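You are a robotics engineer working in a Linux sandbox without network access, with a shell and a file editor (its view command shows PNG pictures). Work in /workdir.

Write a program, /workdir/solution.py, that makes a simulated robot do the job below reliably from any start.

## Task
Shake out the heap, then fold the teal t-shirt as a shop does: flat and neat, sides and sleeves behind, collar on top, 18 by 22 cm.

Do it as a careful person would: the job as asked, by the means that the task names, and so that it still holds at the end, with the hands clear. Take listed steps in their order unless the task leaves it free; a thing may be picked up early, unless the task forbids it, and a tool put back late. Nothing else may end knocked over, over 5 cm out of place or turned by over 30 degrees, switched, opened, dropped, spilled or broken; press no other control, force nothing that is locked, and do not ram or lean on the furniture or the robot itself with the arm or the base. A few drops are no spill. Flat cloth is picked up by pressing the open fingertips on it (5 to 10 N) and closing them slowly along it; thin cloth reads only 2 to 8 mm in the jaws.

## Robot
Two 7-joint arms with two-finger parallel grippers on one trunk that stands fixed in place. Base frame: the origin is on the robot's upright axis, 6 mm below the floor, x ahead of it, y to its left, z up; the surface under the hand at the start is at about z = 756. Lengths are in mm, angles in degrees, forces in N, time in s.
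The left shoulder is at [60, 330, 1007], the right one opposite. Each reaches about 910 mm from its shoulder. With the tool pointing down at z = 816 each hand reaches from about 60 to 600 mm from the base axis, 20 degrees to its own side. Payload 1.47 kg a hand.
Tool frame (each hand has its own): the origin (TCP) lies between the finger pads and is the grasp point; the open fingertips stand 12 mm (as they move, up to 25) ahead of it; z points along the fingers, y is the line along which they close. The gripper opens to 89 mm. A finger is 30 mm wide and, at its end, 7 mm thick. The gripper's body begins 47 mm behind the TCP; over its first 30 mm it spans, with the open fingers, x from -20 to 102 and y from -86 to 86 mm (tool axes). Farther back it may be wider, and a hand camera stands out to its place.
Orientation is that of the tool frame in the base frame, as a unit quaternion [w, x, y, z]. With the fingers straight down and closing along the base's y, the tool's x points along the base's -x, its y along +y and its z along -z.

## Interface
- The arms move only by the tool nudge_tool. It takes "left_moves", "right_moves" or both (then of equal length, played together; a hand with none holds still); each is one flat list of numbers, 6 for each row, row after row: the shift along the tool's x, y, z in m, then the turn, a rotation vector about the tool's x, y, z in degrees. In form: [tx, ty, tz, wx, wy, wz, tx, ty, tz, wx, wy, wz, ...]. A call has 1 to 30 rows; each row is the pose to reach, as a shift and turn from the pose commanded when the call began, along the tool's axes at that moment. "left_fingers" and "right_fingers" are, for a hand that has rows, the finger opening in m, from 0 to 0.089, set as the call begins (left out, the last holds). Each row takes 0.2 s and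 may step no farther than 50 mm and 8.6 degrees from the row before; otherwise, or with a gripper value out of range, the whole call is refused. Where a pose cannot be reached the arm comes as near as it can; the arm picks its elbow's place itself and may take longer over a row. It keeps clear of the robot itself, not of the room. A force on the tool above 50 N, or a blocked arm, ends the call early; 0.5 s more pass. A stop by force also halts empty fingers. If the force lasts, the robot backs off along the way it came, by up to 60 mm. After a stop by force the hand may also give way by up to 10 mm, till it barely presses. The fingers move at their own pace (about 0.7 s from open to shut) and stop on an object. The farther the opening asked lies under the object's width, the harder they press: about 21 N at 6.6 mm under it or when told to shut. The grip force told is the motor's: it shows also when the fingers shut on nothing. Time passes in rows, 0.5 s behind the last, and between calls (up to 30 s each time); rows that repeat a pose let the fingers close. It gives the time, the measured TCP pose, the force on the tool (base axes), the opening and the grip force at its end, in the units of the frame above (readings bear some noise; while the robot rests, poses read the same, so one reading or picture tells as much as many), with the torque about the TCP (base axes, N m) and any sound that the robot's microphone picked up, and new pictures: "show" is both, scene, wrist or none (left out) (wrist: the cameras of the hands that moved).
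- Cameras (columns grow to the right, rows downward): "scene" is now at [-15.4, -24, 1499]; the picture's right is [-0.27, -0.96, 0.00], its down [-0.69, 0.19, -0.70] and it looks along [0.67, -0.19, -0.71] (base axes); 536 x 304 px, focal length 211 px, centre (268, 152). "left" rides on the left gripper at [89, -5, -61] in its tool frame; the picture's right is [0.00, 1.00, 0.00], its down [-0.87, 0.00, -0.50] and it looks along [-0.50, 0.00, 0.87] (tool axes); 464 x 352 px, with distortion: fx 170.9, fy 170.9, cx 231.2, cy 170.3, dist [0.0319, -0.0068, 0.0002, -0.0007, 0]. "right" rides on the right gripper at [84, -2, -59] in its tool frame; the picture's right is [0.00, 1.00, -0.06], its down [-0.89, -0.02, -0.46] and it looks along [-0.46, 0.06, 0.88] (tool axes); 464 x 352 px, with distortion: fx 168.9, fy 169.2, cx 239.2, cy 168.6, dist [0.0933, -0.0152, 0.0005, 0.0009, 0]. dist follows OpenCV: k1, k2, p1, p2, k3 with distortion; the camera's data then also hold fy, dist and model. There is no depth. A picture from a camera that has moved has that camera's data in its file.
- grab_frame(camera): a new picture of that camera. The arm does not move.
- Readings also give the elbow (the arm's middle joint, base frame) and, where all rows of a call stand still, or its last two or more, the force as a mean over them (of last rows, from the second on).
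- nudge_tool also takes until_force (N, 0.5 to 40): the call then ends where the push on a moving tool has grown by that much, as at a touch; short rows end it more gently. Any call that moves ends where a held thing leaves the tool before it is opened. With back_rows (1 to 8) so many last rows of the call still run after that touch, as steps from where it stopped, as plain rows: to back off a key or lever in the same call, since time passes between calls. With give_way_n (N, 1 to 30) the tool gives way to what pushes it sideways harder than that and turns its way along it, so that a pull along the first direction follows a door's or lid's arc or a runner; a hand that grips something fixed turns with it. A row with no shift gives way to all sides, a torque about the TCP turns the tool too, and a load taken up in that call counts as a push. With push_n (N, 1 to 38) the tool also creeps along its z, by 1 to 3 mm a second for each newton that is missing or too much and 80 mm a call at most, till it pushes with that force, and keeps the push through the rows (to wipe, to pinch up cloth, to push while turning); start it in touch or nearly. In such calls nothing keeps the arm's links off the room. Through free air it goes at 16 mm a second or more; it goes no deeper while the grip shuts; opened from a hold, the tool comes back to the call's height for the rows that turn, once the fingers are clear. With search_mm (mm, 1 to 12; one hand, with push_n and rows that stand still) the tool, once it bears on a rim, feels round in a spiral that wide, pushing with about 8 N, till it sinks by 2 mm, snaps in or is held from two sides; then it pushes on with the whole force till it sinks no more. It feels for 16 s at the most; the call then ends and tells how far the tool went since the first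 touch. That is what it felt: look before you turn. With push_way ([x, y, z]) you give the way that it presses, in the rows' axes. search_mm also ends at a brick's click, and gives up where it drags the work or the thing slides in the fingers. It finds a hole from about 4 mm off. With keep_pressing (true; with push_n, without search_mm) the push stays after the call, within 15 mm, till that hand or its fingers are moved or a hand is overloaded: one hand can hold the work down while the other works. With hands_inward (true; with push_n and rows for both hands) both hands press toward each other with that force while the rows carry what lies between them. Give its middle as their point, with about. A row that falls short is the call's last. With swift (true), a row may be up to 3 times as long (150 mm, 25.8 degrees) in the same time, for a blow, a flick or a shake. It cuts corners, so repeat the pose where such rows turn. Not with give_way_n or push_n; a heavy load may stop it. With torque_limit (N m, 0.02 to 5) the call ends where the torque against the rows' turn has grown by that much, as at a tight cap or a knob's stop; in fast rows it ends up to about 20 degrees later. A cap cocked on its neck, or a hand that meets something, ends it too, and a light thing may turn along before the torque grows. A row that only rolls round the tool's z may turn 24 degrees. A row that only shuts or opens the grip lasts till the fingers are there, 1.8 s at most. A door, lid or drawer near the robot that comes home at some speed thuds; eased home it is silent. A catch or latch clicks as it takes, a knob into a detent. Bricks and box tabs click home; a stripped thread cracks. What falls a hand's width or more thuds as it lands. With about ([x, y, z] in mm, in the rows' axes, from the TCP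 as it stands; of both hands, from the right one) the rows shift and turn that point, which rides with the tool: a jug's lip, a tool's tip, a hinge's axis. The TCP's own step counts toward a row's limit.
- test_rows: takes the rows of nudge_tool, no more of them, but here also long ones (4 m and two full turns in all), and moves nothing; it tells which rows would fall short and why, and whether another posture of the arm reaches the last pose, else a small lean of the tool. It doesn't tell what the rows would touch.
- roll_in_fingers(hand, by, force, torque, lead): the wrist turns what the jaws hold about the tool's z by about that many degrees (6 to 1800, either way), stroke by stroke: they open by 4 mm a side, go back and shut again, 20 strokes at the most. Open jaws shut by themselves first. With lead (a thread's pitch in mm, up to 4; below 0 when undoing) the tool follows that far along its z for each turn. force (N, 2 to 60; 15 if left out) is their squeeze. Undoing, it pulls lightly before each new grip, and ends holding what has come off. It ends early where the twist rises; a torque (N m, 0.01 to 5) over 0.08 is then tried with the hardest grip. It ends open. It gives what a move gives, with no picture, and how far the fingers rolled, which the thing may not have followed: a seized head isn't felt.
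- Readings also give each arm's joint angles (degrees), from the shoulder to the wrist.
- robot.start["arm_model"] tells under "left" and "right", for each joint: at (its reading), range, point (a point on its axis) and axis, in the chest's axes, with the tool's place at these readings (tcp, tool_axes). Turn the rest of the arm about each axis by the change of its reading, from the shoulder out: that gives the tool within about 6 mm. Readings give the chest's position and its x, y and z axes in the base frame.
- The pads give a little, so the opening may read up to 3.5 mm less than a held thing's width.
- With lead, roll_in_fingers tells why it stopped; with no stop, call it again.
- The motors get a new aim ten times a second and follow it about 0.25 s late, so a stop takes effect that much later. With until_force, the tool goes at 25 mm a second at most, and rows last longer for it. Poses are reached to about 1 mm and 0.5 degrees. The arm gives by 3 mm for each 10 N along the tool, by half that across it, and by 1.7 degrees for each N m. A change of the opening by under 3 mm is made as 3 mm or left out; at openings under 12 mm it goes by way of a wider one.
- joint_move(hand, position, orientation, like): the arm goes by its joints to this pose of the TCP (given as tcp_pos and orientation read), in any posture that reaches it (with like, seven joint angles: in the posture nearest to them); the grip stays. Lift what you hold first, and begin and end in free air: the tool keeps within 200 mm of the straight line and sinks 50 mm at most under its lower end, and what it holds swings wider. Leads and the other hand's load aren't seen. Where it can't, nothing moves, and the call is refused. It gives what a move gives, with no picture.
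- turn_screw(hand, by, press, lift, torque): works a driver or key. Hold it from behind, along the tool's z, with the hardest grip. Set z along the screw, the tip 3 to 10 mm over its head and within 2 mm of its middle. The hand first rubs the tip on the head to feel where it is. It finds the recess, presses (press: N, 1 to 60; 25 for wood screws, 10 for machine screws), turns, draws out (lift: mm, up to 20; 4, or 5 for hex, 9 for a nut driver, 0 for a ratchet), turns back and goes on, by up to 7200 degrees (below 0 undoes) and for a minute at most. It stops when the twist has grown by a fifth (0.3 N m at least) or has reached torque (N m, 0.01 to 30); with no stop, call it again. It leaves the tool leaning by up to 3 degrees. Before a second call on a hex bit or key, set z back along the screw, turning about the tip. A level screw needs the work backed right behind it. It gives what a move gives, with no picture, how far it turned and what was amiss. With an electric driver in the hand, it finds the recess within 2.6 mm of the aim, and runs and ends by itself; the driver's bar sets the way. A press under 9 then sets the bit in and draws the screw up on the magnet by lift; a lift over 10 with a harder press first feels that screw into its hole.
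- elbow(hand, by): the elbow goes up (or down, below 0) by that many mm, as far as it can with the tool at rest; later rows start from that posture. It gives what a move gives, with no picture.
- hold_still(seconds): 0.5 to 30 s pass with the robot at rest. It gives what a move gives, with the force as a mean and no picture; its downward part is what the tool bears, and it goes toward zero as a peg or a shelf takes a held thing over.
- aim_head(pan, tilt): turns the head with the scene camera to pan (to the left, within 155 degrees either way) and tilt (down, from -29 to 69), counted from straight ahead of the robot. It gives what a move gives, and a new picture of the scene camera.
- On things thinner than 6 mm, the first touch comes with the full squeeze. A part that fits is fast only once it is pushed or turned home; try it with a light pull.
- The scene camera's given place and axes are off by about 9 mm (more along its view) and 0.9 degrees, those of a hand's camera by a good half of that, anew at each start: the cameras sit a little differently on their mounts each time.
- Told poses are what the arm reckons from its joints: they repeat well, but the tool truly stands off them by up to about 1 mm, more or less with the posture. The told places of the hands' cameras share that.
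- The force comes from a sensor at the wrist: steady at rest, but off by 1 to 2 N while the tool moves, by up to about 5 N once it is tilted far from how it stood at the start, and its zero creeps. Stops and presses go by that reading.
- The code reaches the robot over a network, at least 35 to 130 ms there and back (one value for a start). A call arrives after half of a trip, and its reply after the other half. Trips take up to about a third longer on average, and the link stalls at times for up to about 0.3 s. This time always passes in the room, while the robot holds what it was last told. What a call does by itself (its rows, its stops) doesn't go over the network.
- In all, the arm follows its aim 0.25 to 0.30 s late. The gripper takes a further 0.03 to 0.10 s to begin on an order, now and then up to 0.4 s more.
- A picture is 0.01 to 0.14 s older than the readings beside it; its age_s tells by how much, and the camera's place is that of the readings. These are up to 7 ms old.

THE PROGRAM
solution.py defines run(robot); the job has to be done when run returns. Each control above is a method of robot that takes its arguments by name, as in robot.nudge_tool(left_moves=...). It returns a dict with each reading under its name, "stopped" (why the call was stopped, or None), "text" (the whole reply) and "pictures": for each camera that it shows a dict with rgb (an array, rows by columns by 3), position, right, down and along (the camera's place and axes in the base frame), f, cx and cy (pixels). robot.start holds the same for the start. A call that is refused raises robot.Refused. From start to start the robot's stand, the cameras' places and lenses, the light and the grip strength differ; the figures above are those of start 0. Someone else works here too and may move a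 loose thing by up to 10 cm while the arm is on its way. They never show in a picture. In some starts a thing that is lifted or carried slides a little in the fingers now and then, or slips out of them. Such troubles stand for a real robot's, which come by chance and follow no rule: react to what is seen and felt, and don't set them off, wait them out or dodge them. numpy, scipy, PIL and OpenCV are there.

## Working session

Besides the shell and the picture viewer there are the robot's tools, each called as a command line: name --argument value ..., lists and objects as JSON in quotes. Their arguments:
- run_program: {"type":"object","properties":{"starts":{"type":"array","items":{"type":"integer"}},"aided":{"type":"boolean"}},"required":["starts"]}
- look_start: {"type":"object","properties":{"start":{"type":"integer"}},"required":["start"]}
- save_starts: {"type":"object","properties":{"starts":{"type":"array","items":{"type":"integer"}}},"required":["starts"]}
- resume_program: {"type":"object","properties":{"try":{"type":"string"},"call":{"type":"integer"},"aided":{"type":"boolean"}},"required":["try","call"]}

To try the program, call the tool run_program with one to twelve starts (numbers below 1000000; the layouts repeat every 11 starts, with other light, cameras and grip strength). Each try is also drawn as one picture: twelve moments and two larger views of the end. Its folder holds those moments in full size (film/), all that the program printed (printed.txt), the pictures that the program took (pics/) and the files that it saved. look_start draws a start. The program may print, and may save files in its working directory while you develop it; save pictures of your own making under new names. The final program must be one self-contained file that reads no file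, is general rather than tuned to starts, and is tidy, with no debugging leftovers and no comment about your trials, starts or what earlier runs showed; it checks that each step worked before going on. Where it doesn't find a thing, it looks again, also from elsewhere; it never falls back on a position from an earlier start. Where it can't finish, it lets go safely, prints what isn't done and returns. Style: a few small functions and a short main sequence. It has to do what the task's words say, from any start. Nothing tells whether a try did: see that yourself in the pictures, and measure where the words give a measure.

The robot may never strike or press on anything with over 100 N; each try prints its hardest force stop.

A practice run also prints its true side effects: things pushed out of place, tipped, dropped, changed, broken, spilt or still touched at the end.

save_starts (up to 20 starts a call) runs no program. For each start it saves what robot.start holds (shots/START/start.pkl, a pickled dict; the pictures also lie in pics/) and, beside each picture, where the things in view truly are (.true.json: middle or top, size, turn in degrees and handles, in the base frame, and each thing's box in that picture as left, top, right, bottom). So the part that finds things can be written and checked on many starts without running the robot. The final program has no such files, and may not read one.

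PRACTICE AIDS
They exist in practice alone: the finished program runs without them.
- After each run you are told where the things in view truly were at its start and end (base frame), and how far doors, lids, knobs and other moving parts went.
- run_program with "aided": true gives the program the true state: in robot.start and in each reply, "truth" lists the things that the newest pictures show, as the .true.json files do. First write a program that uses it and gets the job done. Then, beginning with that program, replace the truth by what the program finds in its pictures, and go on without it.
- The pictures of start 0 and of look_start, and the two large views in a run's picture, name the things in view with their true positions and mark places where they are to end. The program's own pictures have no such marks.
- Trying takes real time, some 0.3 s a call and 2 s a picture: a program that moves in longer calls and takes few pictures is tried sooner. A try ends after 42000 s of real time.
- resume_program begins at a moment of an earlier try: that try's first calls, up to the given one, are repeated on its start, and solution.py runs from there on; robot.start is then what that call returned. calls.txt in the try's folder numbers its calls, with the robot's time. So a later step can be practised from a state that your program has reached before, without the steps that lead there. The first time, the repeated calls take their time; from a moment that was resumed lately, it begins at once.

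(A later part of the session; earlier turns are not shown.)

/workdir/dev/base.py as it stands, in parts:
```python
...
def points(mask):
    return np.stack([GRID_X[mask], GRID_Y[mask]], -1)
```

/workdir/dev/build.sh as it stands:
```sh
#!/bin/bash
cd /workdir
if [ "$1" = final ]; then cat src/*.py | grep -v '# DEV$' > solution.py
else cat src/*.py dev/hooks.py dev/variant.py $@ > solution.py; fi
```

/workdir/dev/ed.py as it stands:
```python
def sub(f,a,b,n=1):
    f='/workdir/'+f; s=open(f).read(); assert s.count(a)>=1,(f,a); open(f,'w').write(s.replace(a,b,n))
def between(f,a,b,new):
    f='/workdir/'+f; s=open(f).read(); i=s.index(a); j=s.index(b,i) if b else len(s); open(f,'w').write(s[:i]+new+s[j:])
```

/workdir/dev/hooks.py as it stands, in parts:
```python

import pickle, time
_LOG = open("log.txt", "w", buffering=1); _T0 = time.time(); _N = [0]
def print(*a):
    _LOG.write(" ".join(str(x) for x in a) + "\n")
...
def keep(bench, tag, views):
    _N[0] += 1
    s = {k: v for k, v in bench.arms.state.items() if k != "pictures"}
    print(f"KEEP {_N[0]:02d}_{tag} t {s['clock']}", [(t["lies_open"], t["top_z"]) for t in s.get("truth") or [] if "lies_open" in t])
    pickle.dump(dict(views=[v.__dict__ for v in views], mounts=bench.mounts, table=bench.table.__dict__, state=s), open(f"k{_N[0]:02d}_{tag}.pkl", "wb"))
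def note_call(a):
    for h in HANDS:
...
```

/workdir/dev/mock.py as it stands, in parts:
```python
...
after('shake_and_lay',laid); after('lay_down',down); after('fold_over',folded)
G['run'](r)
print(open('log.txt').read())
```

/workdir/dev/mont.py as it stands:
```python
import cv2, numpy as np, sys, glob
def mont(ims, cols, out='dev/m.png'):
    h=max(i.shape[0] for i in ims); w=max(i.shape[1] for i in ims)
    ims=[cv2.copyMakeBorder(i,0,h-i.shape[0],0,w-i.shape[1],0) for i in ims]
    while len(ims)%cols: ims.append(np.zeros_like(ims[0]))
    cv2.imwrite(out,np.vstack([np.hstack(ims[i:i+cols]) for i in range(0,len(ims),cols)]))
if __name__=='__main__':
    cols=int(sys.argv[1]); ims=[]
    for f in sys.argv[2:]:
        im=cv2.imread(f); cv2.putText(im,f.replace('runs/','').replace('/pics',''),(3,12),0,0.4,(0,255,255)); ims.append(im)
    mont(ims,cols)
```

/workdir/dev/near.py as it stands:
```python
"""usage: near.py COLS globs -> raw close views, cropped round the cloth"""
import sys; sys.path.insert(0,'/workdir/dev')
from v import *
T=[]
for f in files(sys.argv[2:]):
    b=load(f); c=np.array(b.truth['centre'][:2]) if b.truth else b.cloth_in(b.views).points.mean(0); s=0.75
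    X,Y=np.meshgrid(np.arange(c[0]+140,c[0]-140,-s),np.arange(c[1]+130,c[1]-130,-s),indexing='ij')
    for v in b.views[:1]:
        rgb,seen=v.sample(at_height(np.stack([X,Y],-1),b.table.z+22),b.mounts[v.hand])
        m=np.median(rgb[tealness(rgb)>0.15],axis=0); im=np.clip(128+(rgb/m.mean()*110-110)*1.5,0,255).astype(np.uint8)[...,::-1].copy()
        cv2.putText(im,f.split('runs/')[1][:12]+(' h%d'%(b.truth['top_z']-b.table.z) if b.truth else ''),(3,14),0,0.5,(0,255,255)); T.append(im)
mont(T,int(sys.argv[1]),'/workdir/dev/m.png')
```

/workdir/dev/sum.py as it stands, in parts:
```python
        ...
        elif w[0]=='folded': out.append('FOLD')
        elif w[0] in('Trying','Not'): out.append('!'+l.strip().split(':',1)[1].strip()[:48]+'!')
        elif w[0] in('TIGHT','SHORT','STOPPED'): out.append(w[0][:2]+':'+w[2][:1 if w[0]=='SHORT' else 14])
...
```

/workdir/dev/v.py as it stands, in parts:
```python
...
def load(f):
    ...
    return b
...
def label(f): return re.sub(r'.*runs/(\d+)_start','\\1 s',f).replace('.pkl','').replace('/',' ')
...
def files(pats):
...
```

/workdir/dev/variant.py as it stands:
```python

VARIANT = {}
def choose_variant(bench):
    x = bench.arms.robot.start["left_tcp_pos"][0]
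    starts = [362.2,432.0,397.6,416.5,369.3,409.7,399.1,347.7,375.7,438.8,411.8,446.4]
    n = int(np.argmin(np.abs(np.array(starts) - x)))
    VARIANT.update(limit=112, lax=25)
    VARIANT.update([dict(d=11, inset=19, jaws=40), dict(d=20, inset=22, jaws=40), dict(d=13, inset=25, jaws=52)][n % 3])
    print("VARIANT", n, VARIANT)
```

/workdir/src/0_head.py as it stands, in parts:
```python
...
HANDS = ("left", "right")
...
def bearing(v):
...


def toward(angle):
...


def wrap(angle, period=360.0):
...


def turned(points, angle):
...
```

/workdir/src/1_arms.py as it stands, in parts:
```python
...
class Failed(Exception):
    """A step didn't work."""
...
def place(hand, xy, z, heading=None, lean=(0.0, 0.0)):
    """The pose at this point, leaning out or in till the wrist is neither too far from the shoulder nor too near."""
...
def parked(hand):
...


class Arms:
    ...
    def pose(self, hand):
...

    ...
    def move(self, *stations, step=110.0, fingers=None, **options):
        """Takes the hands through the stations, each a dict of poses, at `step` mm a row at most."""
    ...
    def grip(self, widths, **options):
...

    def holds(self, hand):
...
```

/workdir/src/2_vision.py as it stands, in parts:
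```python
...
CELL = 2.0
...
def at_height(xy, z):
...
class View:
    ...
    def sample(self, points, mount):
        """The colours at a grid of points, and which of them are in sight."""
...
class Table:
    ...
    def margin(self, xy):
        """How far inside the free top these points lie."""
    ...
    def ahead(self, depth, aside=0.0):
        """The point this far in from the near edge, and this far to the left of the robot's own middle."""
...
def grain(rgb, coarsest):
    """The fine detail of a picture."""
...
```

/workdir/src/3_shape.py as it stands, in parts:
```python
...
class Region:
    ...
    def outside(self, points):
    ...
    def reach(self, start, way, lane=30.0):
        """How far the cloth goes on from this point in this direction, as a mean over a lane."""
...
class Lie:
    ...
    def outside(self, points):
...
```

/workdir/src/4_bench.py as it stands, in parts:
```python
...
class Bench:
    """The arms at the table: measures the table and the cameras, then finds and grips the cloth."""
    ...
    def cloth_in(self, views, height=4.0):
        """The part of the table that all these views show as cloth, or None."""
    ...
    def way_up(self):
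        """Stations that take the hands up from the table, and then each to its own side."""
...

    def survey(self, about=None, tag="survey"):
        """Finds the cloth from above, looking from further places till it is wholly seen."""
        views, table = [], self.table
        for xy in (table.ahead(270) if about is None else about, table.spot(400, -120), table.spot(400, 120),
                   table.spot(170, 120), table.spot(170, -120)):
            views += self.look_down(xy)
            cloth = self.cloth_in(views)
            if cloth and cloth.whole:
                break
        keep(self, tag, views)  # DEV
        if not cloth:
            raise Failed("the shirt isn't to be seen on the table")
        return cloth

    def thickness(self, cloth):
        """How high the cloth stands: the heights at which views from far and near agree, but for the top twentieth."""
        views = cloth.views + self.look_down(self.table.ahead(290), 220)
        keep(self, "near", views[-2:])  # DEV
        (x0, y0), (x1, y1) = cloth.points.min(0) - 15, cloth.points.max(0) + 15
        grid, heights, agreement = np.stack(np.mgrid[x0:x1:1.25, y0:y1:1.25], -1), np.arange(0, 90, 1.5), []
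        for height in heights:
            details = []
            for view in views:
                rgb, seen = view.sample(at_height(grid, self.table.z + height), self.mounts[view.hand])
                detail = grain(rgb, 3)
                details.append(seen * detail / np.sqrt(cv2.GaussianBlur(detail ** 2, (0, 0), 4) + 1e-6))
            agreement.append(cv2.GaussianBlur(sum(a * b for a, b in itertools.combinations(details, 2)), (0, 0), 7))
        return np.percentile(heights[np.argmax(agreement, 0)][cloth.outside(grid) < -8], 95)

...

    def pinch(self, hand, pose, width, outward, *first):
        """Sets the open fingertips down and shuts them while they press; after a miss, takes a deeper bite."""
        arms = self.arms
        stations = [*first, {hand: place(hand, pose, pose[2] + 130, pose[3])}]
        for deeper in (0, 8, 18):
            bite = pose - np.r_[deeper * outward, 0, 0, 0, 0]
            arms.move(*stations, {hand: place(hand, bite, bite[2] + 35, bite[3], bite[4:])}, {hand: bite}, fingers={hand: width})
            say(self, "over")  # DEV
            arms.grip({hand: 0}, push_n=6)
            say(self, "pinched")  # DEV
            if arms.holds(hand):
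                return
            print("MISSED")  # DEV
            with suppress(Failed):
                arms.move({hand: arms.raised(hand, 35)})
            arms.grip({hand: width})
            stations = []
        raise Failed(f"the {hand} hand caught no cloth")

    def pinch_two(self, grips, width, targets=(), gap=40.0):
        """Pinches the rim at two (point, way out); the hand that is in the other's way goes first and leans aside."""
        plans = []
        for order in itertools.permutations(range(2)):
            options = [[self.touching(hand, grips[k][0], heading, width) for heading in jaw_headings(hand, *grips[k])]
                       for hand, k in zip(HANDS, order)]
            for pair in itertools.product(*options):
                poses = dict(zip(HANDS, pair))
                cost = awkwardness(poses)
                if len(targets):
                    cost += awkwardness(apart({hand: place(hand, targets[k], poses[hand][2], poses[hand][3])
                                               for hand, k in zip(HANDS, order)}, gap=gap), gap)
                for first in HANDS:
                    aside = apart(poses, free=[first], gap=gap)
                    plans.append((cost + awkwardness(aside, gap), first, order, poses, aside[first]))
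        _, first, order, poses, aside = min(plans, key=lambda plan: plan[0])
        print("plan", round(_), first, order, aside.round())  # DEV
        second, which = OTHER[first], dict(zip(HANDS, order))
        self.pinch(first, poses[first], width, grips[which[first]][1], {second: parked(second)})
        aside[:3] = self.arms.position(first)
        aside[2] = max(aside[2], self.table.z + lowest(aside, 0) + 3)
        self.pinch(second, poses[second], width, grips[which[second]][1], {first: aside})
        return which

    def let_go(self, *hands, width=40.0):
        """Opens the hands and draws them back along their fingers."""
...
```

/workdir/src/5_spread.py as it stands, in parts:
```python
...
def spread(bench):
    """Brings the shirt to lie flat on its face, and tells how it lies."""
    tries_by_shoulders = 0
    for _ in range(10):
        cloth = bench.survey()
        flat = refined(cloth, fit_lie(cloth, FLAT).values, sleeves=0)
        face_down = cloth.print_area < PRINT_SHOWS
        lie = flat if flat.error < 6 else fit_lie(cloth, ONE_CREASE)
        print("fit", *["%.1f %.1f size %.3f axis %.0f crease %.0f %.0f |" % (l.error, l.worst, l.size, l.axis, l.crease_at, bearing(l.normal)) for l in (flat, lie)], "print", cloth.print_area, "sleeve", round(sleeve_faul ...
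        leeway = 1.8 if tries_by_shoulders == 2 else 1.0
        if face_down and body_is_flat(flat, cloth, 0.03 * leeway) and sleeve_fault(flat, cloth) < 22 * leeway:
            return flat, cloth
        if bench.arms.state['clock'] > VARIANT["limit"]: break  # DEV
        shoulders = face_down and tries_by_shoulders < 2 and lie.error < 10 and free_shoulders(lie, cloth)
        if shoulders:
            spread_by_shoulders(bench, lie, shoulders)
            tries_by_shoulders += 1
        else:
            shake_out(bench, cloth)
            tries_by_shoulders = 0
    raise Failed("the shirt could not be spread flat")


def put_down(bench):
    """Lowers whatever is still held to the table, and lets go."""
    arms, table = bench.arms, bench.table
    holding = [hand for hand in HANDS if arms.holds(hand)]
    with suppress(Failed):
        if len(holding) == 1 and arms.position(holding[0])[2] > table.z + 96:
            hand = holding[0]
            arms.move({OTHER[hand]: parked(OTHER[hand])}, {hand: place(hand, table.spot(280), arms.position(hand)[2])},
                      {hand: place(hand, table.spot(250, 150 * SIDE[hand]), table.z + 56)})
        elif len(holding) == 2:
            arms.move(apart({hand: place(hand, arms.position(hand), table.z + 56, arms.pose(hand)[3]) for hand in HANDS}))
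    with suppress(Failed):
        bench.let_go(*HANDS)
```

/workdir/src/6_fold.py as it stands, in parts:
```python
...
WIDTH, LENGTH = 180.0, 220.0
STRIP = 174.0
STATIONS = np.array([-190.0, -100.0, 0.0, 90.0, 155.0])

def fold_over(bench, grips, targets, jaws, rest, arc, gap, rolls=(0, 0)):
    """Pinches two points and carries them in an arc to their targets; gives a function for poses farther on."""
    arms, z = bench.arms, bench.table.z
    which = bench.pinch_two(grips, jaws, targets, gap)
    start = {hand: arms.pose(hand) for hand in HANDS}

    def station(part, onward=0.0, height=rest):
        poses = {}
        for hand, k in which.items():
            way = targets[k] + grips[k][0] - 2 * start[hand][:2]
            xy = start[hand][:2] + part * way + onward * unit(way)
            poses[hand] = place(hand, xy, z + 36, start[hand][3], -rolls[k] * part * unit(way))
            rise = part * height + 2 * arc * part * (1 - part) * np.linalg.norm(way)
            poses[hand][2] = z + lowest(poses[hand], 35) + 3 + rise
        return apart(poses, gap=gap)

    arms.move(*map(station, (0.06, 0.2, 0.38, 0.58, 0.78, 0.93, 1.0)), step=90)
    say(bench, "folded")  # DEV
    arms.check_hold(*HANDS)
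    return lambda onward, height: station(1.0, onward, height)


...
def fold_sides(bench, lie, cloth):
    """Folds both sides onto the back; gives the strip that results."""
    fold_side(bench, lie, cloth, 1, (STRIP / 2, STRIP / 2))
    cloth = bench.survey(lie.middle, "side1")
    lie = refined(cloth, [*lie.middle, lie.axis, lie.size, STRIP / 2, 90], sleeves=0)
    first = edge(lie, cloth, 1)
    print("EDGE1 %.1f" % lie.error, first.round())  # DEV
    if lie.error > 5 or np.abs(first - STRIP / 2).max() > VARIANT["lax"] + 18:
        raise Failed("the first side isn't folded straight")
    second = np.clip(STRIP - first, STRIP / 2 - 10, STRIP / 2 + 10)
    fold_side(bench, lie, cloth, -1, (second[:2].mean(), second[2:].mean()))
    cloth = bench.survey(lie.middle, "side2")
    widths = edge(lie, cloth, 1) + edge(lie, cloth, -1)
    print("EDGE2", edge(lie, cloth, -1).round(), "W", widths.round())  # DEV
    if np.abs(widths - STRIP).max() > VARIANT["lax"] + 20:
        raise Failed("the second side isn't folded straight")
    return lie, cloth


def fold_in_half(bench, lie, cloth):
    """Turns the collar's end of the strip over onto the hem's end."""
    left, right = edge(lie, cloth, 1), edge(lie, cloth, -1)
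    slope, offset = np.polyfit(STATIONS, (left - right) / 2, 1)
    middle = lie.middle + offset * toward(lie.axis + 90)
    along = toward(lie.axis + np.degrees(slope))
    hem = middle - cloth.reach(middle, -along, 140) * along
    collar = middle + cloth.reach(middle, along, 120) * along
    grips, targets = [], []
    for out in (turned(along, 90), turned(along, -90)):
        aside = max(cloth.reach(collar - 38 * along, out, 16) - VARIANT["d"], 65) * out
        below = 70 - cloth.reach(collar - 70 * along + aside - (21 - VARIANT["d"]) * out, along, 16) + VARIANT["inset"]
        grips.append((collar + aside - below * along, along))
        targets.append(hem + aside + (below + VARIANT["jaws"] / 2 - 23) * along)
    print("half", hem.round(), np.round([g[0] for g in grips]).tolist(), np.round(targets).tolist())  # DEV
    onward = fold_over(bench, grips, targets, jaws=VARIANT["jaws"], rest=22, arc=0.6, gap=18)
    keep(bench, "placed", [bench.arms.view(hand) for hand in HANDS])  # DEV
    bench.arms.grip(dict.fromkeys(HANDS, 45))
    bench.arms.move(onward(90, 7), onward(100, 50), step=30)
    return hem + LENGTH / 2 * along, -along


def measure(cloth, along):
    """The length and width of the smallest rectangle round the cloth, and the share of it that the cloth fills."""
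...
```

View /workdir/dev/m.png

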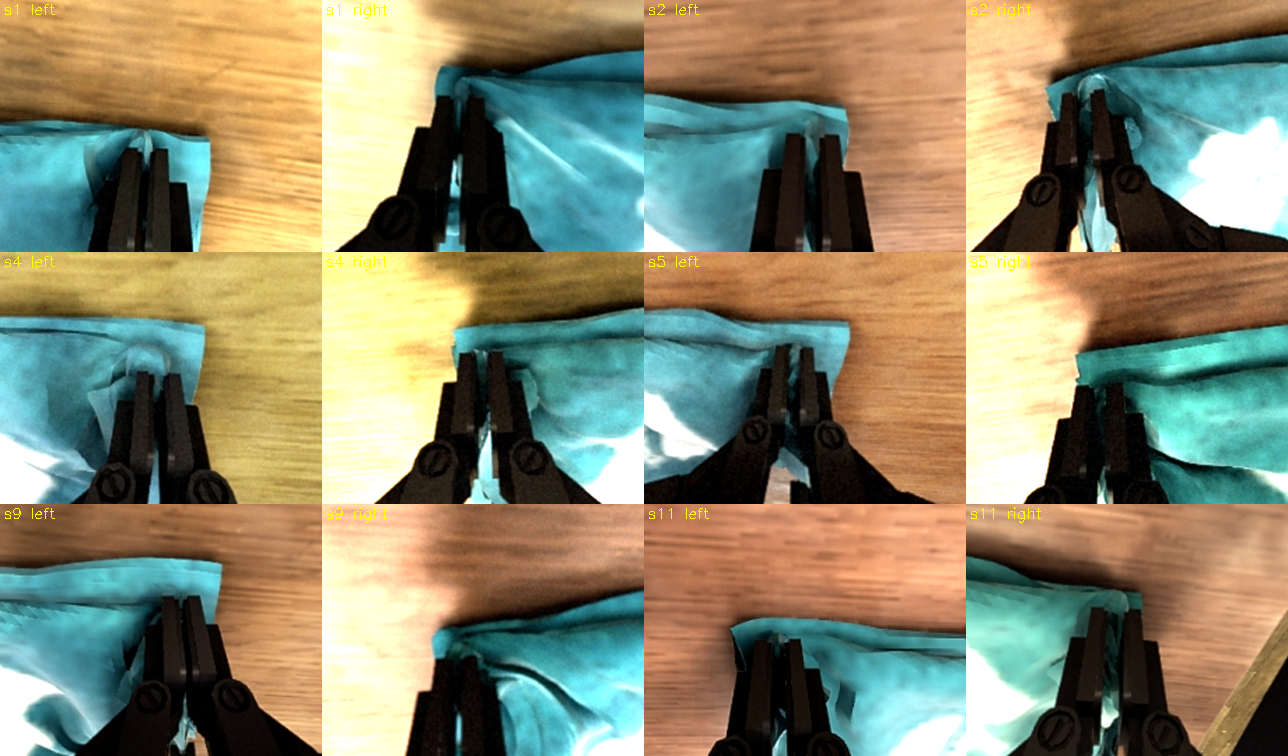

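```bash
cd /workdir && cat > dev/t_c.py <<'E'
import sys,os; sys.path.insert(0,'/workdir/dev')
from v import *
for f in files(sys.argv[1:]):
    b=load(f); c=b.cloth_in(b.views); t=b.truth; hem=np.mean(t['own_corners'][:2],0)[:2]
    rough=np.sign(hem[0]-t['centre'][0])*np.array([1,0])
    ctr,sides,ang=cv2.minAreaRect(c.points.astype(np.float32)); a=bearing(rough)+wrap(ang-bearing(rough),90); al=toward(a); ac=toward(a+90)
    P=turned(c.points-ctr,-a); prof=np.array([P[np.abs(P[:,1]-y)<3,0].max() if (np.abs(P[:,1]-y)<3).any() else 0 for y in np.arange(-72,73,6)])
    neck=prof[8:17].min()
    print(label(f)[:8],'h%2d'%(t['top_z']-b.table.z),'over %3d'%((np.array(t['neck'][:2])-hem)@al),'tips %3d %3d'%(prof[:10].max()-neck,prof[15:].max()-neck),'%.0f x %.0f %.2f'%measure(c,al))
E
python dev/t_c.py '01[0-3]_start*/k*_half.pkl' | paste - -
```

```text
010 s0 k h36 over   1 tips   9  10 214 x 201 0.94	010 s2 k h54 over -32 tips   0  10 210 x 188 0.94
010 s3 k h56 over -29 tips   2   4 202 x 192 0.97	010 s5 k h55 over -28 tips   2   2 204 x 182 0.97
010 s6 k h48 over -54 tips   0   9 217 x 185 0.77	010 s8 k h53 over  -9 tips   0   4 204 x 196 0.93
010 s9 k h55 over -58 tips   1   0 214 x 198 0.82	010 s10  h48 over -55 tips   1   4 212 x 207 0.95
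010 s11  h54 over -43 tips   0   1 197 x 204 0.95	011 s0 k h40 over  23 tips   8  17 223 x 193 0.91
011 s4 k h46 over -31 tips   3   3 206 x 186 0.93	011 s6 k h38 over  32 tips  14   2 232 x 180 0.91
011 s9 k h39 over  43 tips   3   7 227 x 192 0.89	011 s10  h48 over  30 tips   4   0 222 x 180 0.92
012 s0 k h34 over  -6 tips  10   6 212 x 197 0.93	012 s1 k h42 over  14 tips   5   9 215 x 184 0.93
012 s2 k h41 over  -7 tips   2   2 204 x 187 0.95	012 s3 k h37 over  16 tips   2   6 216 x 190 0.94
012 s6 k h49 over -27 tips   0   7 212 x 187 0.93	012 s8 k h47 over -33 tips   2   0 210 x 184 0.93
012 s9 k h60 over  -1 tips   1   4 212 x 196 0.95	012 s11  h37 over   5 tips  14  14 215 x 188 0.92
013 s0 k h33 over  20 tips  18  18 223 x 192 0.90	013 s1 k h40 over  27 tips  16   1 223 x 191 0.89
013 s2 k h37 over  37 tips   8  10 228 x 182 0.93	013 s4 k h36 over  40 tips  14   0 231 x 183 0.89
013 s5 k h37 over  35 tips  24  12 236 x 184 0.89	013 s6 k h39 over  20 tips   3   5 216 x 176 0.94
013 s7 k h32 over  25 tips  18   8 228 x 192 0.89	013 s8 k h38 over  34 tips  12  12 228 x 191 0.90
013 s9 k h51 over   5 tips  14  13 212 x 183 0.94	013 s10  h39 over  20 tips  18  18 216 x 194 0.91
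013 s11  h31 over  32 tips  36  34 237 x 189 0.88	
```

```bash
cd /workdir && cat > dev/t_h.py <<'E'
import sys; sys.path.insert(0,'/workdir/dev')
from v import *
def relief(self,views,cloth):
        (x0, y0), (x1, y1) = cloth.points.min(0) - 15, cloth.points.max(0) + 15
        grid, heights, agreement = np.stack(np.mgrid[x0:x1:1.25, y0:y1:1.25], -1), np.arange(0, 90, 1.5), []
        for height in heights:
            details = []
            for view in views:
                rgb, seen = view.sample(at_height(grid, self.table.z + height), self.mounts[view.hand])
                detail = grain(rgb, 3)
                details.append(seen * detail / np.sqrt(cv2.GaussianBlur(detail ** 2, (0, 0), 4) + 1e-6))
            agreement.append(cv2.GaussianBlur(sum(a * b for a, b in itertools.combinations(details, 2)), (0, 0), 7))
        return heights[np.argmax(agreement, 0)], cloth.outside(grid) < -8, grid
T=[]
for f in files(sys.argv[1:]):
    b=load(f); n=load(re.sub(r'k(\d+)_half',lambda m:'k%02d_near'%(int(m[1])+1),f)); r=b.cloth_in(b.views)
    H,m,g=relief(b,b.views+n.views,r)
    im=cv2.applyColorMap(np.clip((H*m)[::-1,::-1]*255/60,0,255).astype(np.uint8),cv2.COLORMAP_JET); cv2.putText(im,label(f)[:7],(3,12),0,0.4,(255,255,255)); T.append(im)
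    print(label(f)[:7],b.truth and round(b.truth['top_z']-b.table.z),np.percentile(H[m],[50,90,95,97,99]).round())
mont(T,7,'/workdir/dev/m.png')
E
python dev/t_h.py '01[23]_start*/k*_half.pkl' | paste - -
```

```text
012 s0  34 [26. 32. 33. 33. 33.]	012 s1  43 [27. 33. 34. 38. 42.]
012 s2  42 [28. 36. 39. 39. 40.]	012 s3  37 [24. 32. 33. 34. 38.]
012 s6  50 [34. 42. 44. 45. 46.]	012 s8  47 [34. 42. 44. 44. 44.]
012 s9  61 [28. 42. 48. 50. 57.]	012 s11 38 [24. 33. 34. 34. 38.]
013 s0  33 [27. 32. 32. 33. 33.]	013 s1  41 [27. 34. 36. 36. 38.]
013 s2  38 [28. 33. 34. 34. 34.]	013 s4  37 [27. 33. 34. 34. 36.]
013 s5  38 [28. 34. 38. 38. 39.]	013 s6  40 [28. 33. 34. 34. 44.]
013 s7  33 [27. 32. 33. 33. 34.]	013 s8  39 [27. 34. 36. 38. 38.]
013 s9  51 [28. 34. 36. 36. 48.]	013 s10 40 [21. 28. 33. 34. 38.]
013 s11 32 [22. 27. 28. 28. 30.]	
```

View /workdir/dev/m.png

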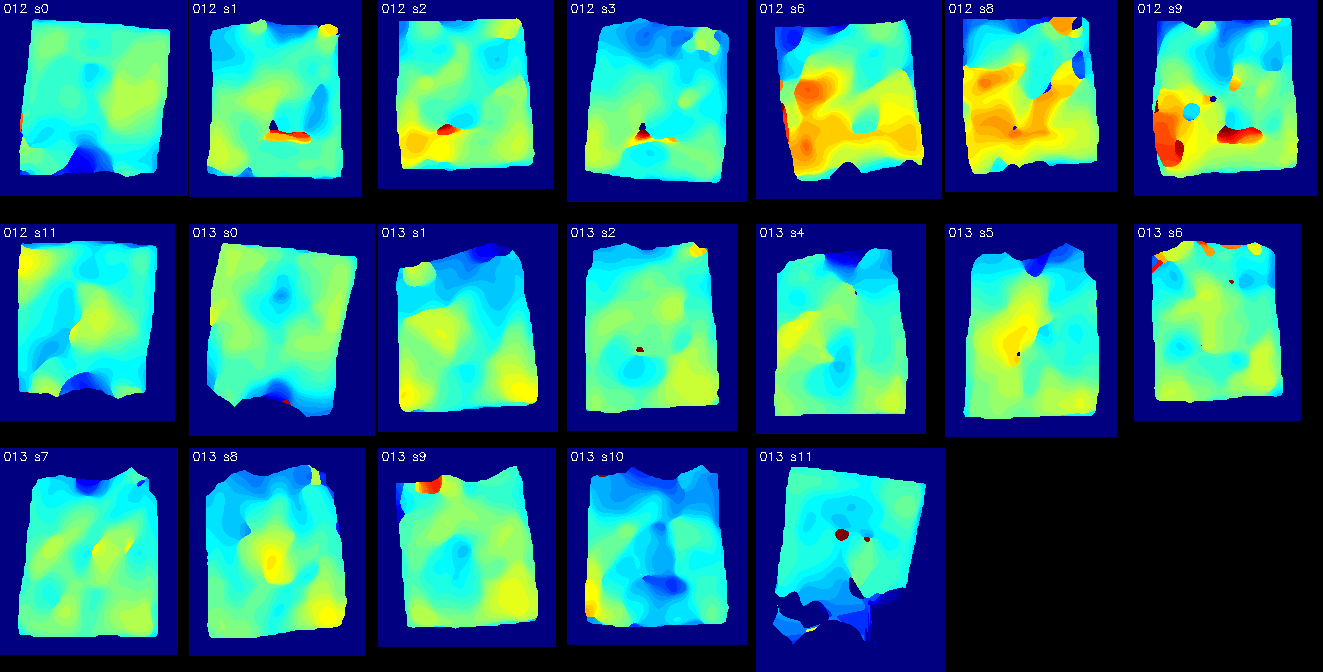

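```bash
cd /workdir && python - <<'E'
import glob,re,collections,numpy as np
D=collections.defaultdict(list)
for f in glob.glob('runs/01[0-3]_start*/log.txt'):
    kind='corner'; prev=None
    for l in open(f):
        if 'locate' in l: kind='shoulder'
        elif 'tip off' in l: kind='side'
        elif l.startswith('half'): kind='half'+f[5:8]
        elif '_close' in l: kind='corner'
        w=[float(x) for x in re.findall(r' w ([\d.]+)',l)]
        if l.startswith('over'): prev=w
        if l.startswith('pinched'): D[kind].append(w[int(np.argmax(np.array(prev)-w))])
for k,v in sorted(D.items()): v=np.sort(v); print(k,len(v),v[:12],np.median(v),v[-3:])
E
```

```text
corner 137 [2.9 3.1 3.1 3.2 3.2 3.3 3.5 3.5 3.5 3.5 3.5 3.5] 4.3 [6.7 6.7 6.9]
half010 18 [2.  2.  2.1 2.3 2.4 2.8 3.2 3.5 3.6 3.6 4.  4. ] 3.6 [4.8 4.8 7.2]
half011 16 [0.  0.  0.  0.  0.  2.  2.  2.1 2.3 3.2 3.3 3.6] 2.2 [4.4 4.5 6.4]
half012 19 [0.  2.  2.1 2.3 2.3 2.4 2.9 2.9 3.  3.2 3.6 3.6] 3.2 [5.3 5.5 7.5]
half013 24 [1.1 3.3 3.5 3.9 3.9 4.  4.  4.3 4.4 4.8 4.8 4.8] 5.0 [6.3 6.4 7.2]
shoulder 122 [2.3 2.3 2.3 2.3 2.3 2.3 2.3 2.3 2.4 2.4 2.4 2.4] 3.2 [4.5 4.5 4.8]
side 176 [0.  0.  0.  0.  2.  2.  2.  2.  2.  2.2 2.2 2.2] 3.3 [7.3 7.3 7.3]
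```

```bash
cd /workdir && cp -r src dev/old/src_013 && PYTHONPATH=dev python - <<'E'
from ed import *
B='src/4_bench.py'; S='src/5_spread.py'; F='src/6_fold.py'; A='src/1_arms.py'
sub(B,'def survey(self, about=None, tag="survey"):','def survey(self, about=None):'); sub(B,'keep(self, tag, views)','keep(self, None, views)')
sub(B,'"""How high the cloth stands: the heights at which views from far and near agree, but for the top twentieth."""','"""How high the cloth stands, going by the heights at which views from far and near agree."""')
sub(B,'< -8], 95)','< -8], 98.7)')
sub(B,'def pinch(self, hand, pose, width, outward, *first):','def pinch(self, hand, pose, width, outward, *first, least=1.5):')
sub(B,'"""Sets the open fingertips down and shuts them while they press; after a miss, takes a deeper bite."""','"""Sets the open fingertips down and shuts them while they press; bites deeper if they catch too little."""')
sub(B,'            if arms.holds(hand):\n','            if arms.holds(hand) and (arms.width(hand) > least or deeper > 10):\n')
sub(B,'targets=(), gap=40.0):','targets=(), gap=40.0, least=1.5):')
sub(B,'{second: parked(second)})','{second: parked(second)}, least=least)'); sub(B,'{first: aside})','{first: aside}, least=least)')
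sub(S,'''        if bench.arms.state['clock'] > VARIANT["limit"]: break  # DEV
''','')
between(S,'def put_down',None,'''def put_down(bench):
    """Lowers whatever still hangs from the hands onto the middle of the table, and lets go."""
    arms, table = bench.arms, bench.table
    held = {hand: arms.pose(hand) for hand in HANDS if arms.holds(hand)}
    if any(pose[2] > table.z + 90 for pose in held.values()):
        shift = table.ahead(290) - np.mean([pose[:2] for pose in held.values()], axis=0)
        over = {hand: place(hand, pose[:2] + shift, pose[2], pose[3]) for hand, pose in held.items()}
        with suppress(Failed):
            arms.move({hand: parked(hand) for hand in HANDS if hand not in held}, over,
                      {hand: place(hand, pose, table.z + 80, pose[3]) for hand, pose in over.items()})
    with suppress(Failed):
        bench.let_go(*HANDS)
''')
sub(F,'STRIP = 174.0','STRIP = 171.0')
sub(F,'gap, rolls=(0, 0)):','gap, rolls=(0, 0), least=1.5):'); sub(F,'targets, gap)\n','targets, gap, least)\n')
sub(F,'VARIANT["lax"] + 18','22'); sub(F,'VARIANT["lax"] + 20','24')
between(F,'''        aside = max(cloth.reach(collar''',None,'''        aside = max(cloth.reach(collar - 38 * along, out, 16) - 18, 65) * out
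        below = 94 - cloth.reach(collar - 70 * along + aside - 3 * out, along, 16)
        grips.append((collar + aside - below * along, along))
        targets.append(hem + aside + (below + 8) * along)
    print("half", hem.round(), np.round([g[0] for g in grips]).tolist(), np.round(targets).tolist())  # DEV
    onward = fold_over(bench, grips, targets, jaws=44, rest=23, arc=0.6, gap=18, least=2.6)
    bench.arms.grip(dict.fromkeys(HANDS, 45))
    bench.arms.move(onward(92, 7), onward(102, 50), step=30)
    return hem + LENGTH / 2 * along, along


def inspect(bench, middle, along):
    """Measures the folded shirt; gives the measures in words, and the worst of them as a share of what is neat."""
    cloth = bench.survey(middle)
    if cloth.print_area < 5000:
        raise Failed("the shirt's front isn't on top")
    if bench.table.margin(cloth.points).min() < 0:
        raise Failed("the folded shirt hangs over the table's edge")
    _, sides, angle = cv2.minAreaRect(cloth.points.astype(np.float32))
    length, width = sides if abs(wrap(angle - bearing(along), 180)) < 45 else sides[::-1]
    filled = len(cloth.points) * CELL ** 2 / (length * width)
    height = bench.thickness(cloth)
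    fault = max(abs(length - LENGTH) / 14, abs(width - WIDTH) / 14, (0.93 - filled) / 0.05, (height - 30) / 14)
    print("END %.0f x %.0f fill %.2f print %.0f h %.0f fault %.2f" % (length, width, filled, cloth.print_area, height, fault))  # DEV
    return f"{width:.0f} by {length:.0f} mm, {height:.0f} mm high, filling {filled:.0%} of that rectangle", fault


def run(robot):
    try:
        bench = Bench(robot)
    except Failed as trouble:
        return print("The shirt is neither shaken out nor folded:", trouble)
    allowed = 1.0
    while bench.arms.state["clock"] < LAST_BEGINNING:
        try:
            strip = fold_sides(bench, *spread(bench))
            measures, fault = inspect(bench, *fold_in_half(bench, *strip))
        except Failed as trouble:
            print("A step failed:", trouble)
            put_down(bench)
            continue
        print("Folded to", measures)
        if fault <= allowed:
            break
        allowed += 0.35
    else:
        print("Not done: the shirt isn't folded flat and neat to size.")
    with suppress(Failed):
        bench.arms.move(*bench.way_up(), {hand: parked(hand) for hand in HANDS})
''')
sub(F,'''    """Turns the collar's end of the strip over onto the hem's end."""''','''    """Turns the collar's end of the strip over onto the hem's end, and strokes the collar flat in letting go."""''')
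sub(F,'''155.0])
''','''155.0])
LAST_BEGINNING = 1100.0
''')
sub(S,'for _ in range(10):','for _ in range(8):')
sub('dev/hooks.py','''    _N[0] += 1
''','''    _N[0] += 1
    if tag is None:
        fr = sys._getframe(2)
        tag = {"spread": "survey", "inspect": "half"}.get(fr.f_code.co_name) or ("side2" if "second" in fr.f_locals else "side1")
''')
sub('dev/hooks.py','import pickle, time','import pickle, sys, time')
sub('dev/build.sh',' dev/variant.py','')
sub('dev/mock.py',"G['run'](r)","G['Bench'].thickness=lambda s,c:35\nG['run'](r)")
sub('dev/sum.py',"w[0] in('Trying','Not')","w[0] in('Trying','Not','A')")
E
dev/build.sh; for f in 0 1; do python dev/mock.py 1 $f | grep -vE "^(over|cal|UNT)" | sed 's/F \[[^]]*\]//g' | cut -c1-150 | tail -8; done
```

```text
JOINT MOVE right
JOINT MOVE right
JOINT MOVE right
JOINT MOVE right
JOINT MOVE right
JOINT MOVE rightTraceback (most recent call last):
  File "/workdir/dev/mock.py", line 79, in <module>
    G['run'](r)
    ~~~~~~~~^^^
  File "<string>", line 1065, in run
  File "<string>", line 1004, in fold_sides
TypeError: Bench.survey() takes from 1 to 2 positional arguments but 3 were given
Traceback (most recent call last):
  File "/workdir/dev/mock.py", line 79, in <module>
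    G['run'](r)
    ~~~~~~~~^^^
  File "<string>", line 1065, in run
  File "<string>", line 1004, in fold_sides
TypeError: Bench.survey() takes from 1 to 2 positional arguments but 3 were given
```

```bash
cd /workdir && PYTHONPATH=dev python - <<'E'
from ed import *
F='src/6_fold.py'
sub(F,', "side1")',')'); sub(F,', "side2")',')')
between(F,'def run(robot)',None,'''def fold_till_neat(bench):
    """Spreads and folds the shirt, beginning anew after a failed step or an untidy result."""
    allowed = 1.0
    for _ in range(10):
        try:
            lie, cloth = spread(bench)
            lie, strip = fold_sides(bench, lie, cloth)
            middle, along = fold_in_half(bench, lie, strip)
            measures, fault = inspect(bench, middle, along)
            print("Folded to", measures)
            if fault <= allowed:
                return
            allowed += 0.35
        except Failed as trouble:
            print("A step failed:", trouble)
            put_down(bench)
        if bench.arms.state["clock"] > LAST_BEGINNING:
            break
    raise Failed("no attempt came out neat")


def run(robot):
    try:
        bench = Bench(robot)
    except Failed as trouble:
        print("Not done: the shirt is neither shaken out nor folded;", trouble)
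        return
    try:
        fold_till_neat(bench)
    except Failed as trouble:
        print("Not done: the shirt isn't folded flat and to size;", trouble)
    with suppress(Failed):
        bench.arms.move(*bench.way_up(), {hand: parked(hand) for hand in HANDS})
''')
E
dev/build.sh; for f in 0 1; do python dev/mock.py 1 $f | grep -vE "^(over|cal|UNT|JOINT)" | sed 's/F \[[^]]*\]//g' | cut -c1-150 | tail -10; done
```

```text
EDGE2 [91. 90. 90. 90. 90.] W [180. 178. 178. 178. 178.]
half [296.  -1.] [[695.0, 71.0], [695.0, -71.0]] [[328.0, 70.0], [328.0, -72.0]]
plan 210 left (0, 1) [695.  71. 758.  90.   0.   0.]
pinched   t 103.0 r 4 | l [695, 71, 758, 90, 0, 0] w 4  | r [380, -410, 1066, -14, 0, 0] w 89.0 
pinched   t 107.7 r 4 | l [695, 71, 759, 90, 0, 0] w 4  | r [695, -71, 758, -90, 0, 0] w 4 
folded    t 109.7 r 4 | l [328, 70, 782, 90, 0, 0] w 4  | r [328, -72, 782, -90, 0, 0] w 4 
KEEP 12_half t 114.3 []
END 218 x 178 fill 1.00 print 5056 h 35 fault 0.36
Folded to 178 by 218 mm, 35 mm high, filling 100% of that rectangle

EDGE2 [90. 90. 89. 89. 88.] W [178. 178. 178. 179. 180.]
half [723.   0.] [[324.0, -73.0], [325.0, 71.0]] [[692.0, -72.0], [691.0, 72.0]]
plan 180 left (1, 0) [325.  71. 758.  90.   0.   0.]
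pinched   t 103.8 r 4 | l [325, 71, 758, 90, 0, 0] w 4  | r [380, -410, 1066, -14, 0, 0] w 89.0 
pinched   t 108.3 r 4 | l [325, 71, 759, 90, 0, 0] w 4  | r [324, -73, 758, -90, 0, 0] w 4 
folded    t 110.3 r 4 | l [691, 72, 782, 90, 0, 0] w 4  | r [692, -72, 782, -90, 0, 0] w 4 
KEEP 12_half t 114.9 []
END 220 x 179 fill 0.99 print 5056 h 35 fault 0.36
Folded to 179 by 220 mm, 35 mm high, filling 99% of that rectangle
```

run_program --starts '[22,23,24,25,26,27,28,29,30,31,32,33]' --aided true

```text
start 22: the program ran to its end; ended at 161 s after 99 calls; force stops 0; side effects: none; picture: runs/014_start22/film.png
truly, at the start (base frame, mm): teal t-shirt middle [615.0, -243.0, 793.0], its own corners (two of the hem, then the upper outer ends) [[541.0, -202.0, 757.0], [579.0, -228.0, 758.0], [669.0, -261.0, 757.0], [576.0, -170.0, 757.0]], the middle of its top edge [630.0, -207.0, 757.0], 17% lying open
truly, at the end (base frame, mm): teal t-shirt middle [417.0, 15.0, 769.0], its own corners (two of the hem, then the upper outer ends) [[345.0, -5.0, 766.0], [331.0, 44.0, 768.0], [392.0, -18.0, 777.0], [411.0, -23.0, 764.0]], the middle of its top edge [306.0, 21.0, 757.0], 27% lying open

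start 23: the program ran to its end; ended at 564 s after 294 calls; force stops 0; side effects: none; picture: runs/014_start23/film.png
truly, at the start (base frame, mm): teal t-shirt middle [576.0, -271.0, 787.0], its own corners (two of the hem, then the upper outer ends) [[495.0, -270.0, 755.0], [567.0, -265.0, 755.0], [610.0, -376.0, 755.0], [528.0, -190.0, 755.0]], the middle of its top edge [659.0, -303.0, 757.0], 20% lying open
truly, at the end (base frame, mm): teal t-shirt middle [633.0, -16.0, 767.0], its own corners (two of the hem, then the upper outer ends) [[724.0, 7.0, 766.0], [732.0, -29.0, 764.0], [645.0, 18.0, 772.0], [636.0, -76.0, 763.0]], the middle of its top edge [732.0, -4.0, 770.0], 25% lying open

start 24: the program ran to its end; ended at 889 s after 492 calls; force stops 0; side effects: none; picture: runs/014_start24/film.png
truly, at the start (base frame, mm): teal t-shirt middle [616.0, -117.0, 785.0], its own corners (two of the hem, then the upper outer ends) [[536.0, -133.0, 753.0], [606.0, -112.0, 753.0], [673.0, -211.0, 753.0], [550.0, -49.0, 753.0]], the middle of its top edge [703.0, -129.0, 755.0], 20% lying open
truly, at the end (base frame, mm): teal t-shirt middle [621.0, -3.0, 766.0], its own corners (two of the hem, then the upper outer ends) [[711.0, -3.0, 767.0], [716.0, -55.0, 764.0], [631.0, -2.0, 763.0], [617.0, -47.0, 757.0]], the middle of its top edge [727.0, -22.0, 758.0], 25% lying open

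start 25: the program ran to its end; ended at 142 s after 84 calls; force stops 0; side effects: none; picture: runs/014_start25/film.png
truly, at the start (base frame, mm): teal t-shirt middle [616.0, -201.0, 790.0], its own corners (two of the hem, then the upper outer ends) [[535.0, -198.0, 758.0], [607.0, -194.0, 758.0], [650.0, -306.0, 758.0], [568.0, -119.0, 758.0]], the middle of its top edge [698.0, -233.0, 760.0], 20% lying open
truly, at the end (base frame, mm): teal t-shirt middle [645.0, -5.0, 770.0], its own corners (two of the hem, then the upper outer ends) [[736.0, -6.0, 774.0], [728.0, -34.0, 766.0], [655.0, 27.0, 770.0], [667.0, -60.0, 765.0]], the middle of its top edge [749.0, -15.0, 771.0], 25% lying open

start 26: the program ran to its end; ended at 180 s after 100 calls; force stops 0; side effects: none; picture: runs/014_start26/film.png
truly, at the start (base frame, mm): teal t-shirt middle [600.0, -184.0, 792.0], its own corners (two of the hem, then the upper outer ends) [[519.0, -192.0, 760.0], [590.0, -179.0, 760.0], [646.0, -284.0, 760.0], [542.0, -109.0, 760.0]], the middle of its top edge [685.0, -206.0, 762.0], 20% lying open
truly, at the end (base frame, mm): teal t-shirt middle [611.0, 3.0, 773.0], its own corners (two of the hem, then the upper outer ends) [[701.0, 15.0, 776.0], [692.0, -27.0, 769.0], [633.0, 59.0, 772.0], [607.0, -31.0, 775.0]], the middle of its top edge [696.0, -4.0, 800.0], 24% lying open

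start 27: the program ran to its end; ended at 155 s after 86 calls; force stops 0; side effects: none; picture: runs/014_start27/film.png
truly, at the start (base frame, mm): teal t-shirt middle [609.0, -190.0, 780.0], its own corners (two of the hem, then the upper outer ends) [[690.0, -179.0, 748.0], [619.0, -195.0, 748.0], [559.0, -92.0, 748.0], [670.0, -263.0, 748.0]], the middle of its top edge [523.0, -172.0, 750.0], 20% lying open
truly, at the end (base frame, mm): teal t-shirt middle [682.0, -8.0, 759.0], its own corners (two of the hem, then the upper outer ends) [[772.0, 3.0, 756.0], [771.0, -39.0, 756.0], [683.0, 31.0, 760.0], [690.0, -56.0, 756.0]], the middle of its top edge [793.0, -20.0, 748.0], 26% lying open

start 28: the program ran to its end; ended at 147 s after 84 calls; force stops 0; side effects: none; picture: runs/014_start28/film.png
truly, at the start (base frame, mm): teal t-shirt middle [602.0, -182.0, 780.0], its own corners (two of the hem, then the upper outer ends) [[682.0, -170.0, 748.0], [612.0, -187.0, 748.0], [551.0, -84.0, 748.0], [663.0, -254.0, 748.0]], the middle of its top edge [516.0, -164.0, 750.0], 20% lying open
truly, at the end (base frame, mm): teal t-shirt middle [605.0, -13.0, 761.0], its own corners (two of the hem, then the upper outer ends) [[685.0, -18.0, 764.0], [686.0, -40.0, 756.0], [604.0, 22.0, 765.0], [626.0, -62.0, 758.0]], the middle of its top edge [677.0, -38.0, 779.0], 23% lying open

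start 29: the program ran to its end; ended at 157 s after 85 calls; force stops 0; side effects: none; picture: runs/014_start29/film.png
truly, at the start (base frame, mm): teal t-shirt middle [602.0, -129.0, 782.0], its own corners (two of the hem, then the upper outer ends) [[523.0, -144.0, 751.0], [592.0, -125.0, 751.0], [658.0, -225.0, 750.0], [539.0, -60.0, 750.0]], the middle of its top edge [690.0, -143.0, 752.0], 20% lying open
truly, at the end (base frame, mm): teal t-shirt middle [616.0, -3.0, 762.0], its own corners (two of the hem, then the upper outer ends) [[713.0, 3.0, 766.0], [706.0, -34.0, 760.0], [633.0, 37.0, 762.0], [613.0, -39.0, 765.0]], the middle of its top edge [720.0, 2.0, 770.0], 25% lying open

start 30: the program ran to its end; ended at 165 s after 93 calls; force stops 0; side effects: none; picture: runs/014_start30/film.png
truly, at the start (base frame, mm): teal t-shirt middle [572.0, -233.0, 788.0], its own corners (two of the hem, then the upper outer ends) [[653.0, -230.0, 756.0], [581.0, -239.0, 756.0], [532.0, -130.0, 756.0], [624.0, -311.0, 756.0]], the middle of its top edge [488.0, -205.0, 758.0], 20% lying open
truly, at the end (base frame, mm): teal t-shirt middle [612.0, -12.0, 768.0], its own corners (two of the hem, then the upper outer ends) [[708.0, 0.0, 767.0], [698.0, -36.0, 765.0], [612.0, 36.0, 773.0], [621.0, -29.0, 761.0]], the middle of its top edge [716.0, -24.0, 761.0], 24% lying open

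start 31: the program ran to its end; ended at 147 s after 84 calls; force stops 0; side effects: none; picture: runs/014_start31/film.png
truly, at the start (base frame, mm): teal t-shirt middle [561.0, -248.0, 780.0], its own corners (two of the hem, then the upper outer ends) [[642.0, -248.0, 748.0], [570.0, -255.0, 748.0], [524.0, -144.0, 748.0], [611.0, -328.0, 748.0]], the middle of its top edge [478.0, -218.0, 750.0], 20% lying open
truly, at the end (base frame, mm): teal t-shirt middle [615.0, -4.0, 760.0], its own corners (two of the hem, then the upper outer ends) [[697.0, 14.0, 758.0], [705.0, -37.0, 758.0], [626.0, 32.0, 764.0], [634.0, -40.0, 759.0]], the middle of its top edge [725.0, -23.0, 748.0], 25% lying open

start 32: the program ran to its end; ended at 153 s after 85 calls; force stops 0; side effects: none; picture: runs/014_start32/film.png
truly, at the start (base frame, mm): teal t-shirt middle [593.0, -212.0, 785.0], its own corners (two of the hem, then the upper outer ends) [[512.0, -217.0, 753.0], [584.0, -206.0, 753.0], [636.0, -314.0, 753.0], [538.0, -135.0, 753.0]], the middle of its top edge [678.0, -237.0, 755.0], 20% lying open
truly, at the end (base frame, mm): teal t-shirt middle [619.0, 7.0, 765.0], its own corners (two of the hem, then the upper outer ends) [[709.0, 34.0, 761.0], [711.0, -21.0, 766.0], [633.0, 35.0, 765.0], [634.0, -19.0, 766.0]], the middle of its top edge [729.0, -8.0, 769.0], 25% lying open

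start 33: the program ran to its end; ended at 376 s after 203 calls; force stops 0; side effects: none; picture: runs/014_start33/film.png
truly, at the start (base frame, mm): teal t-shirt middle [615.0, -243.0, 793.0], its own corners (two of the hem, then the upper outer ends) [[541.0, -202.0, 757.0], [579.0, -228.0, 758.0], [669.0, -261.0, 757.0], [576.0, -170.0, 757.0]], the middle of its top edge [630.0, -207.0, 757.0], 17% lying open
truly, at the end (base frame, mm): teal t-shirt middle [416.0, 5.0, 769.0], its own corners (two of the hem, then the upper outer ends) [[341.0, -6.0, 764.0], [343.0, 50.0, 765.0], [380.0, -41.0, 770.0], [400.0, 59.0, 770.0]], the middle of its top edge [296.0, 24.0, 757.0], 28% lying open
```

```bash
cd /workdir; python dev/sum.py 014 | sed 's/[0-9]*_laid@[0-9]*([0-9.]*)/L/g; s/FOLD//g; s/ U//g; s/[0-9]*_\(side1\|side2\|half\|near\)@[0-9]*([0-9.]*)//g; s/print [0-9]*//g; s/  */ /g'; sed -i 's/\[:600\]/[:3000]/' dev/sum.py;  python dev/sum.py 014 23 24 | sed 's/[0-9]*_laid@[0-9]*([0-9.]*)/L/g; s/FOLD/F/g; s/ U//g; s/[0-9]*_\(side1\|side2\|half\|near\)@[0-9]*([0-9.]*)//g; s/print [0-9]*//g; s/  */ /g'; sed -i 's/for v in b.views\[:1\]:/for v in (b.views[:1] if c[0]>500 else load(re.sub(r"k(\\d+)_near",lambda m:"k%02d_half"%(int(m[1])-1),f)).views[:1]):/; s/s=0.75/s=0.85/' dev/near.py; python dev/near.py 5 '014_start*/k*_near.pkl'
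```

```text
22: 01@14(0.17) L L T535 D 08@71(0.69) T375 D 09@96(0.96) END 230 x 178 fill 0.93 h 42 fault 0.86
23: 01@12(0.2) L T495 D D 06@57(0.64) T357 D 07@85(0.92) END 218 x 190 fill 0.88 h 36 fault 1.02 12@164(0.25) L L T507 D D 19@234(0.52) L T534 D D 24@275(0.61) T321 D 25@298(0.91) T336 D 26@321(0.92) END 209 x 166 fill 0.92 h 76 fault 3.32 31@401(0.24) L L T532 D D 38@466(0.67) T364 D 39@491(0.92
24: 01@13(0.2) L T532 D D 06@62(0.69) T370 D 07@88(0.94) END 230 x 174 fill 0.93 h 62 fault 2.25 12@171(0.26) L L T544 D D 19@233(0.6) T332 D 20@258(0.95) END 224 x 176 fill 0.92 h 60 fault 2.14 25@342(0.25) L L T467 D 32@400(0.7) L T543 D 37@443(0.61) T285 D 38@472(0.93) L T5
25: 01@12(0.2) L T535 D D 06@54(0.7) T379 D 07@77(0.94) END 220 x 177 fill 0.92 h 39 fault 0.64
26: 01@14(0.2) L T524 D D 06@56(0.72) T388 D 07@80(0.94) T371 D 08@100(0.94) END 210 x 174 fill 0.92 h 36 fault 0.71
27: 01@13(0.2) L T476 D D 06@60(0.65) T352 D 07@87(0.92) END 222 x 179 fill 0.94 h 33 fault 0.21
28: 01@12(0.2) L T474 D D 06@55(0.64) T373 D 07@77(0.94) END 208 x 182 fill 0.89 h 39 fault 0.86
29: 01@14(0.2) L T478 D D 06@54(0.65) T369 D 07@81(0.95) END 225 x 182 fill 0.92 h 39 fault 0.64
30: 01@12(0.2) L T481 D D 06@60(0.66) T371 D 07@86(0.94) END 219 x 180 fill 0.94 h 30 fault 0.10
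31: 01@13(0.2) L T486 D D 06@56(0.66) T359 D 07@80(0.94) END 214 x 182 fill 0.95 h 33 fault 0.43
32: 01@13(0.2) L T493 D D 06@58(0.65) T361 D 07@81(0.93) END 220 x 188 fill 0.93 h 32 fault 0.57
33: 01@12(0.17) L L T530 D 08@74(0.65) T370 D 09@98(0.94) T369 D 10@124(0.93) !the folded shirt hangs over the table's edge! 14@200(0.26) L L T524 D 21@260(0.61) T366 D 22@285(0.9) T367 D 23@311(0.92) END 233 x 187 fill 0.91 h 39 fault 0.95
23: 01@12(0.2) L T495 D D 06@57(0.64) T357 D 07@85(0.92) F F F END 218 x 190 fill 0.88 h 36 fault 1.02 12@164(0.25) L L T507 D D 19@234(0.52) L T534 D D 24@275(0.61) T321 D 25@298(0.91) T336 D 26@321(0.92) F F F END 209 x 166 fill 0.92 h 76 fault 3.32 31@401(0.24) L L T532 D D 38@466(0.67) T364 D 39@491(0.92) F F F END 210 x 174 fill 0.94 h 38 fault 0.69
24: 01@13(0.2) L T532 D D 06@62(0.69) T370 D 07@88(0.94) F F F END 230 x 174 fill 0.93 h 62 fault 2.25 12@171(0.26) L L T544 D D 19@233(0.6) T332 D 20@258(0.95) F F F END 224 x 176 fill 0.92 h 60 fault 2.14 25@342(0.25) L L T467 D 32@400(0.7) L T543 D 37@443(0.61) T285 D 38@472(0.93) L T533 D D 43@513(0.63) T334 D 44@537(0.94) T353 D 45@560(0.96) F F F END 221 x 182 fill 0.89 h 78 fault 3.43 50@635(0.26) L L T502 D 57@689(0.35) L T526 D 62@726(0.36) L T534 D D 67@765(0.65) T287 D 68@791(0.92) T362 D 69@819(0.93) F F F END 212 x 196 fill 0.87 h 52 fault 1.61
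```

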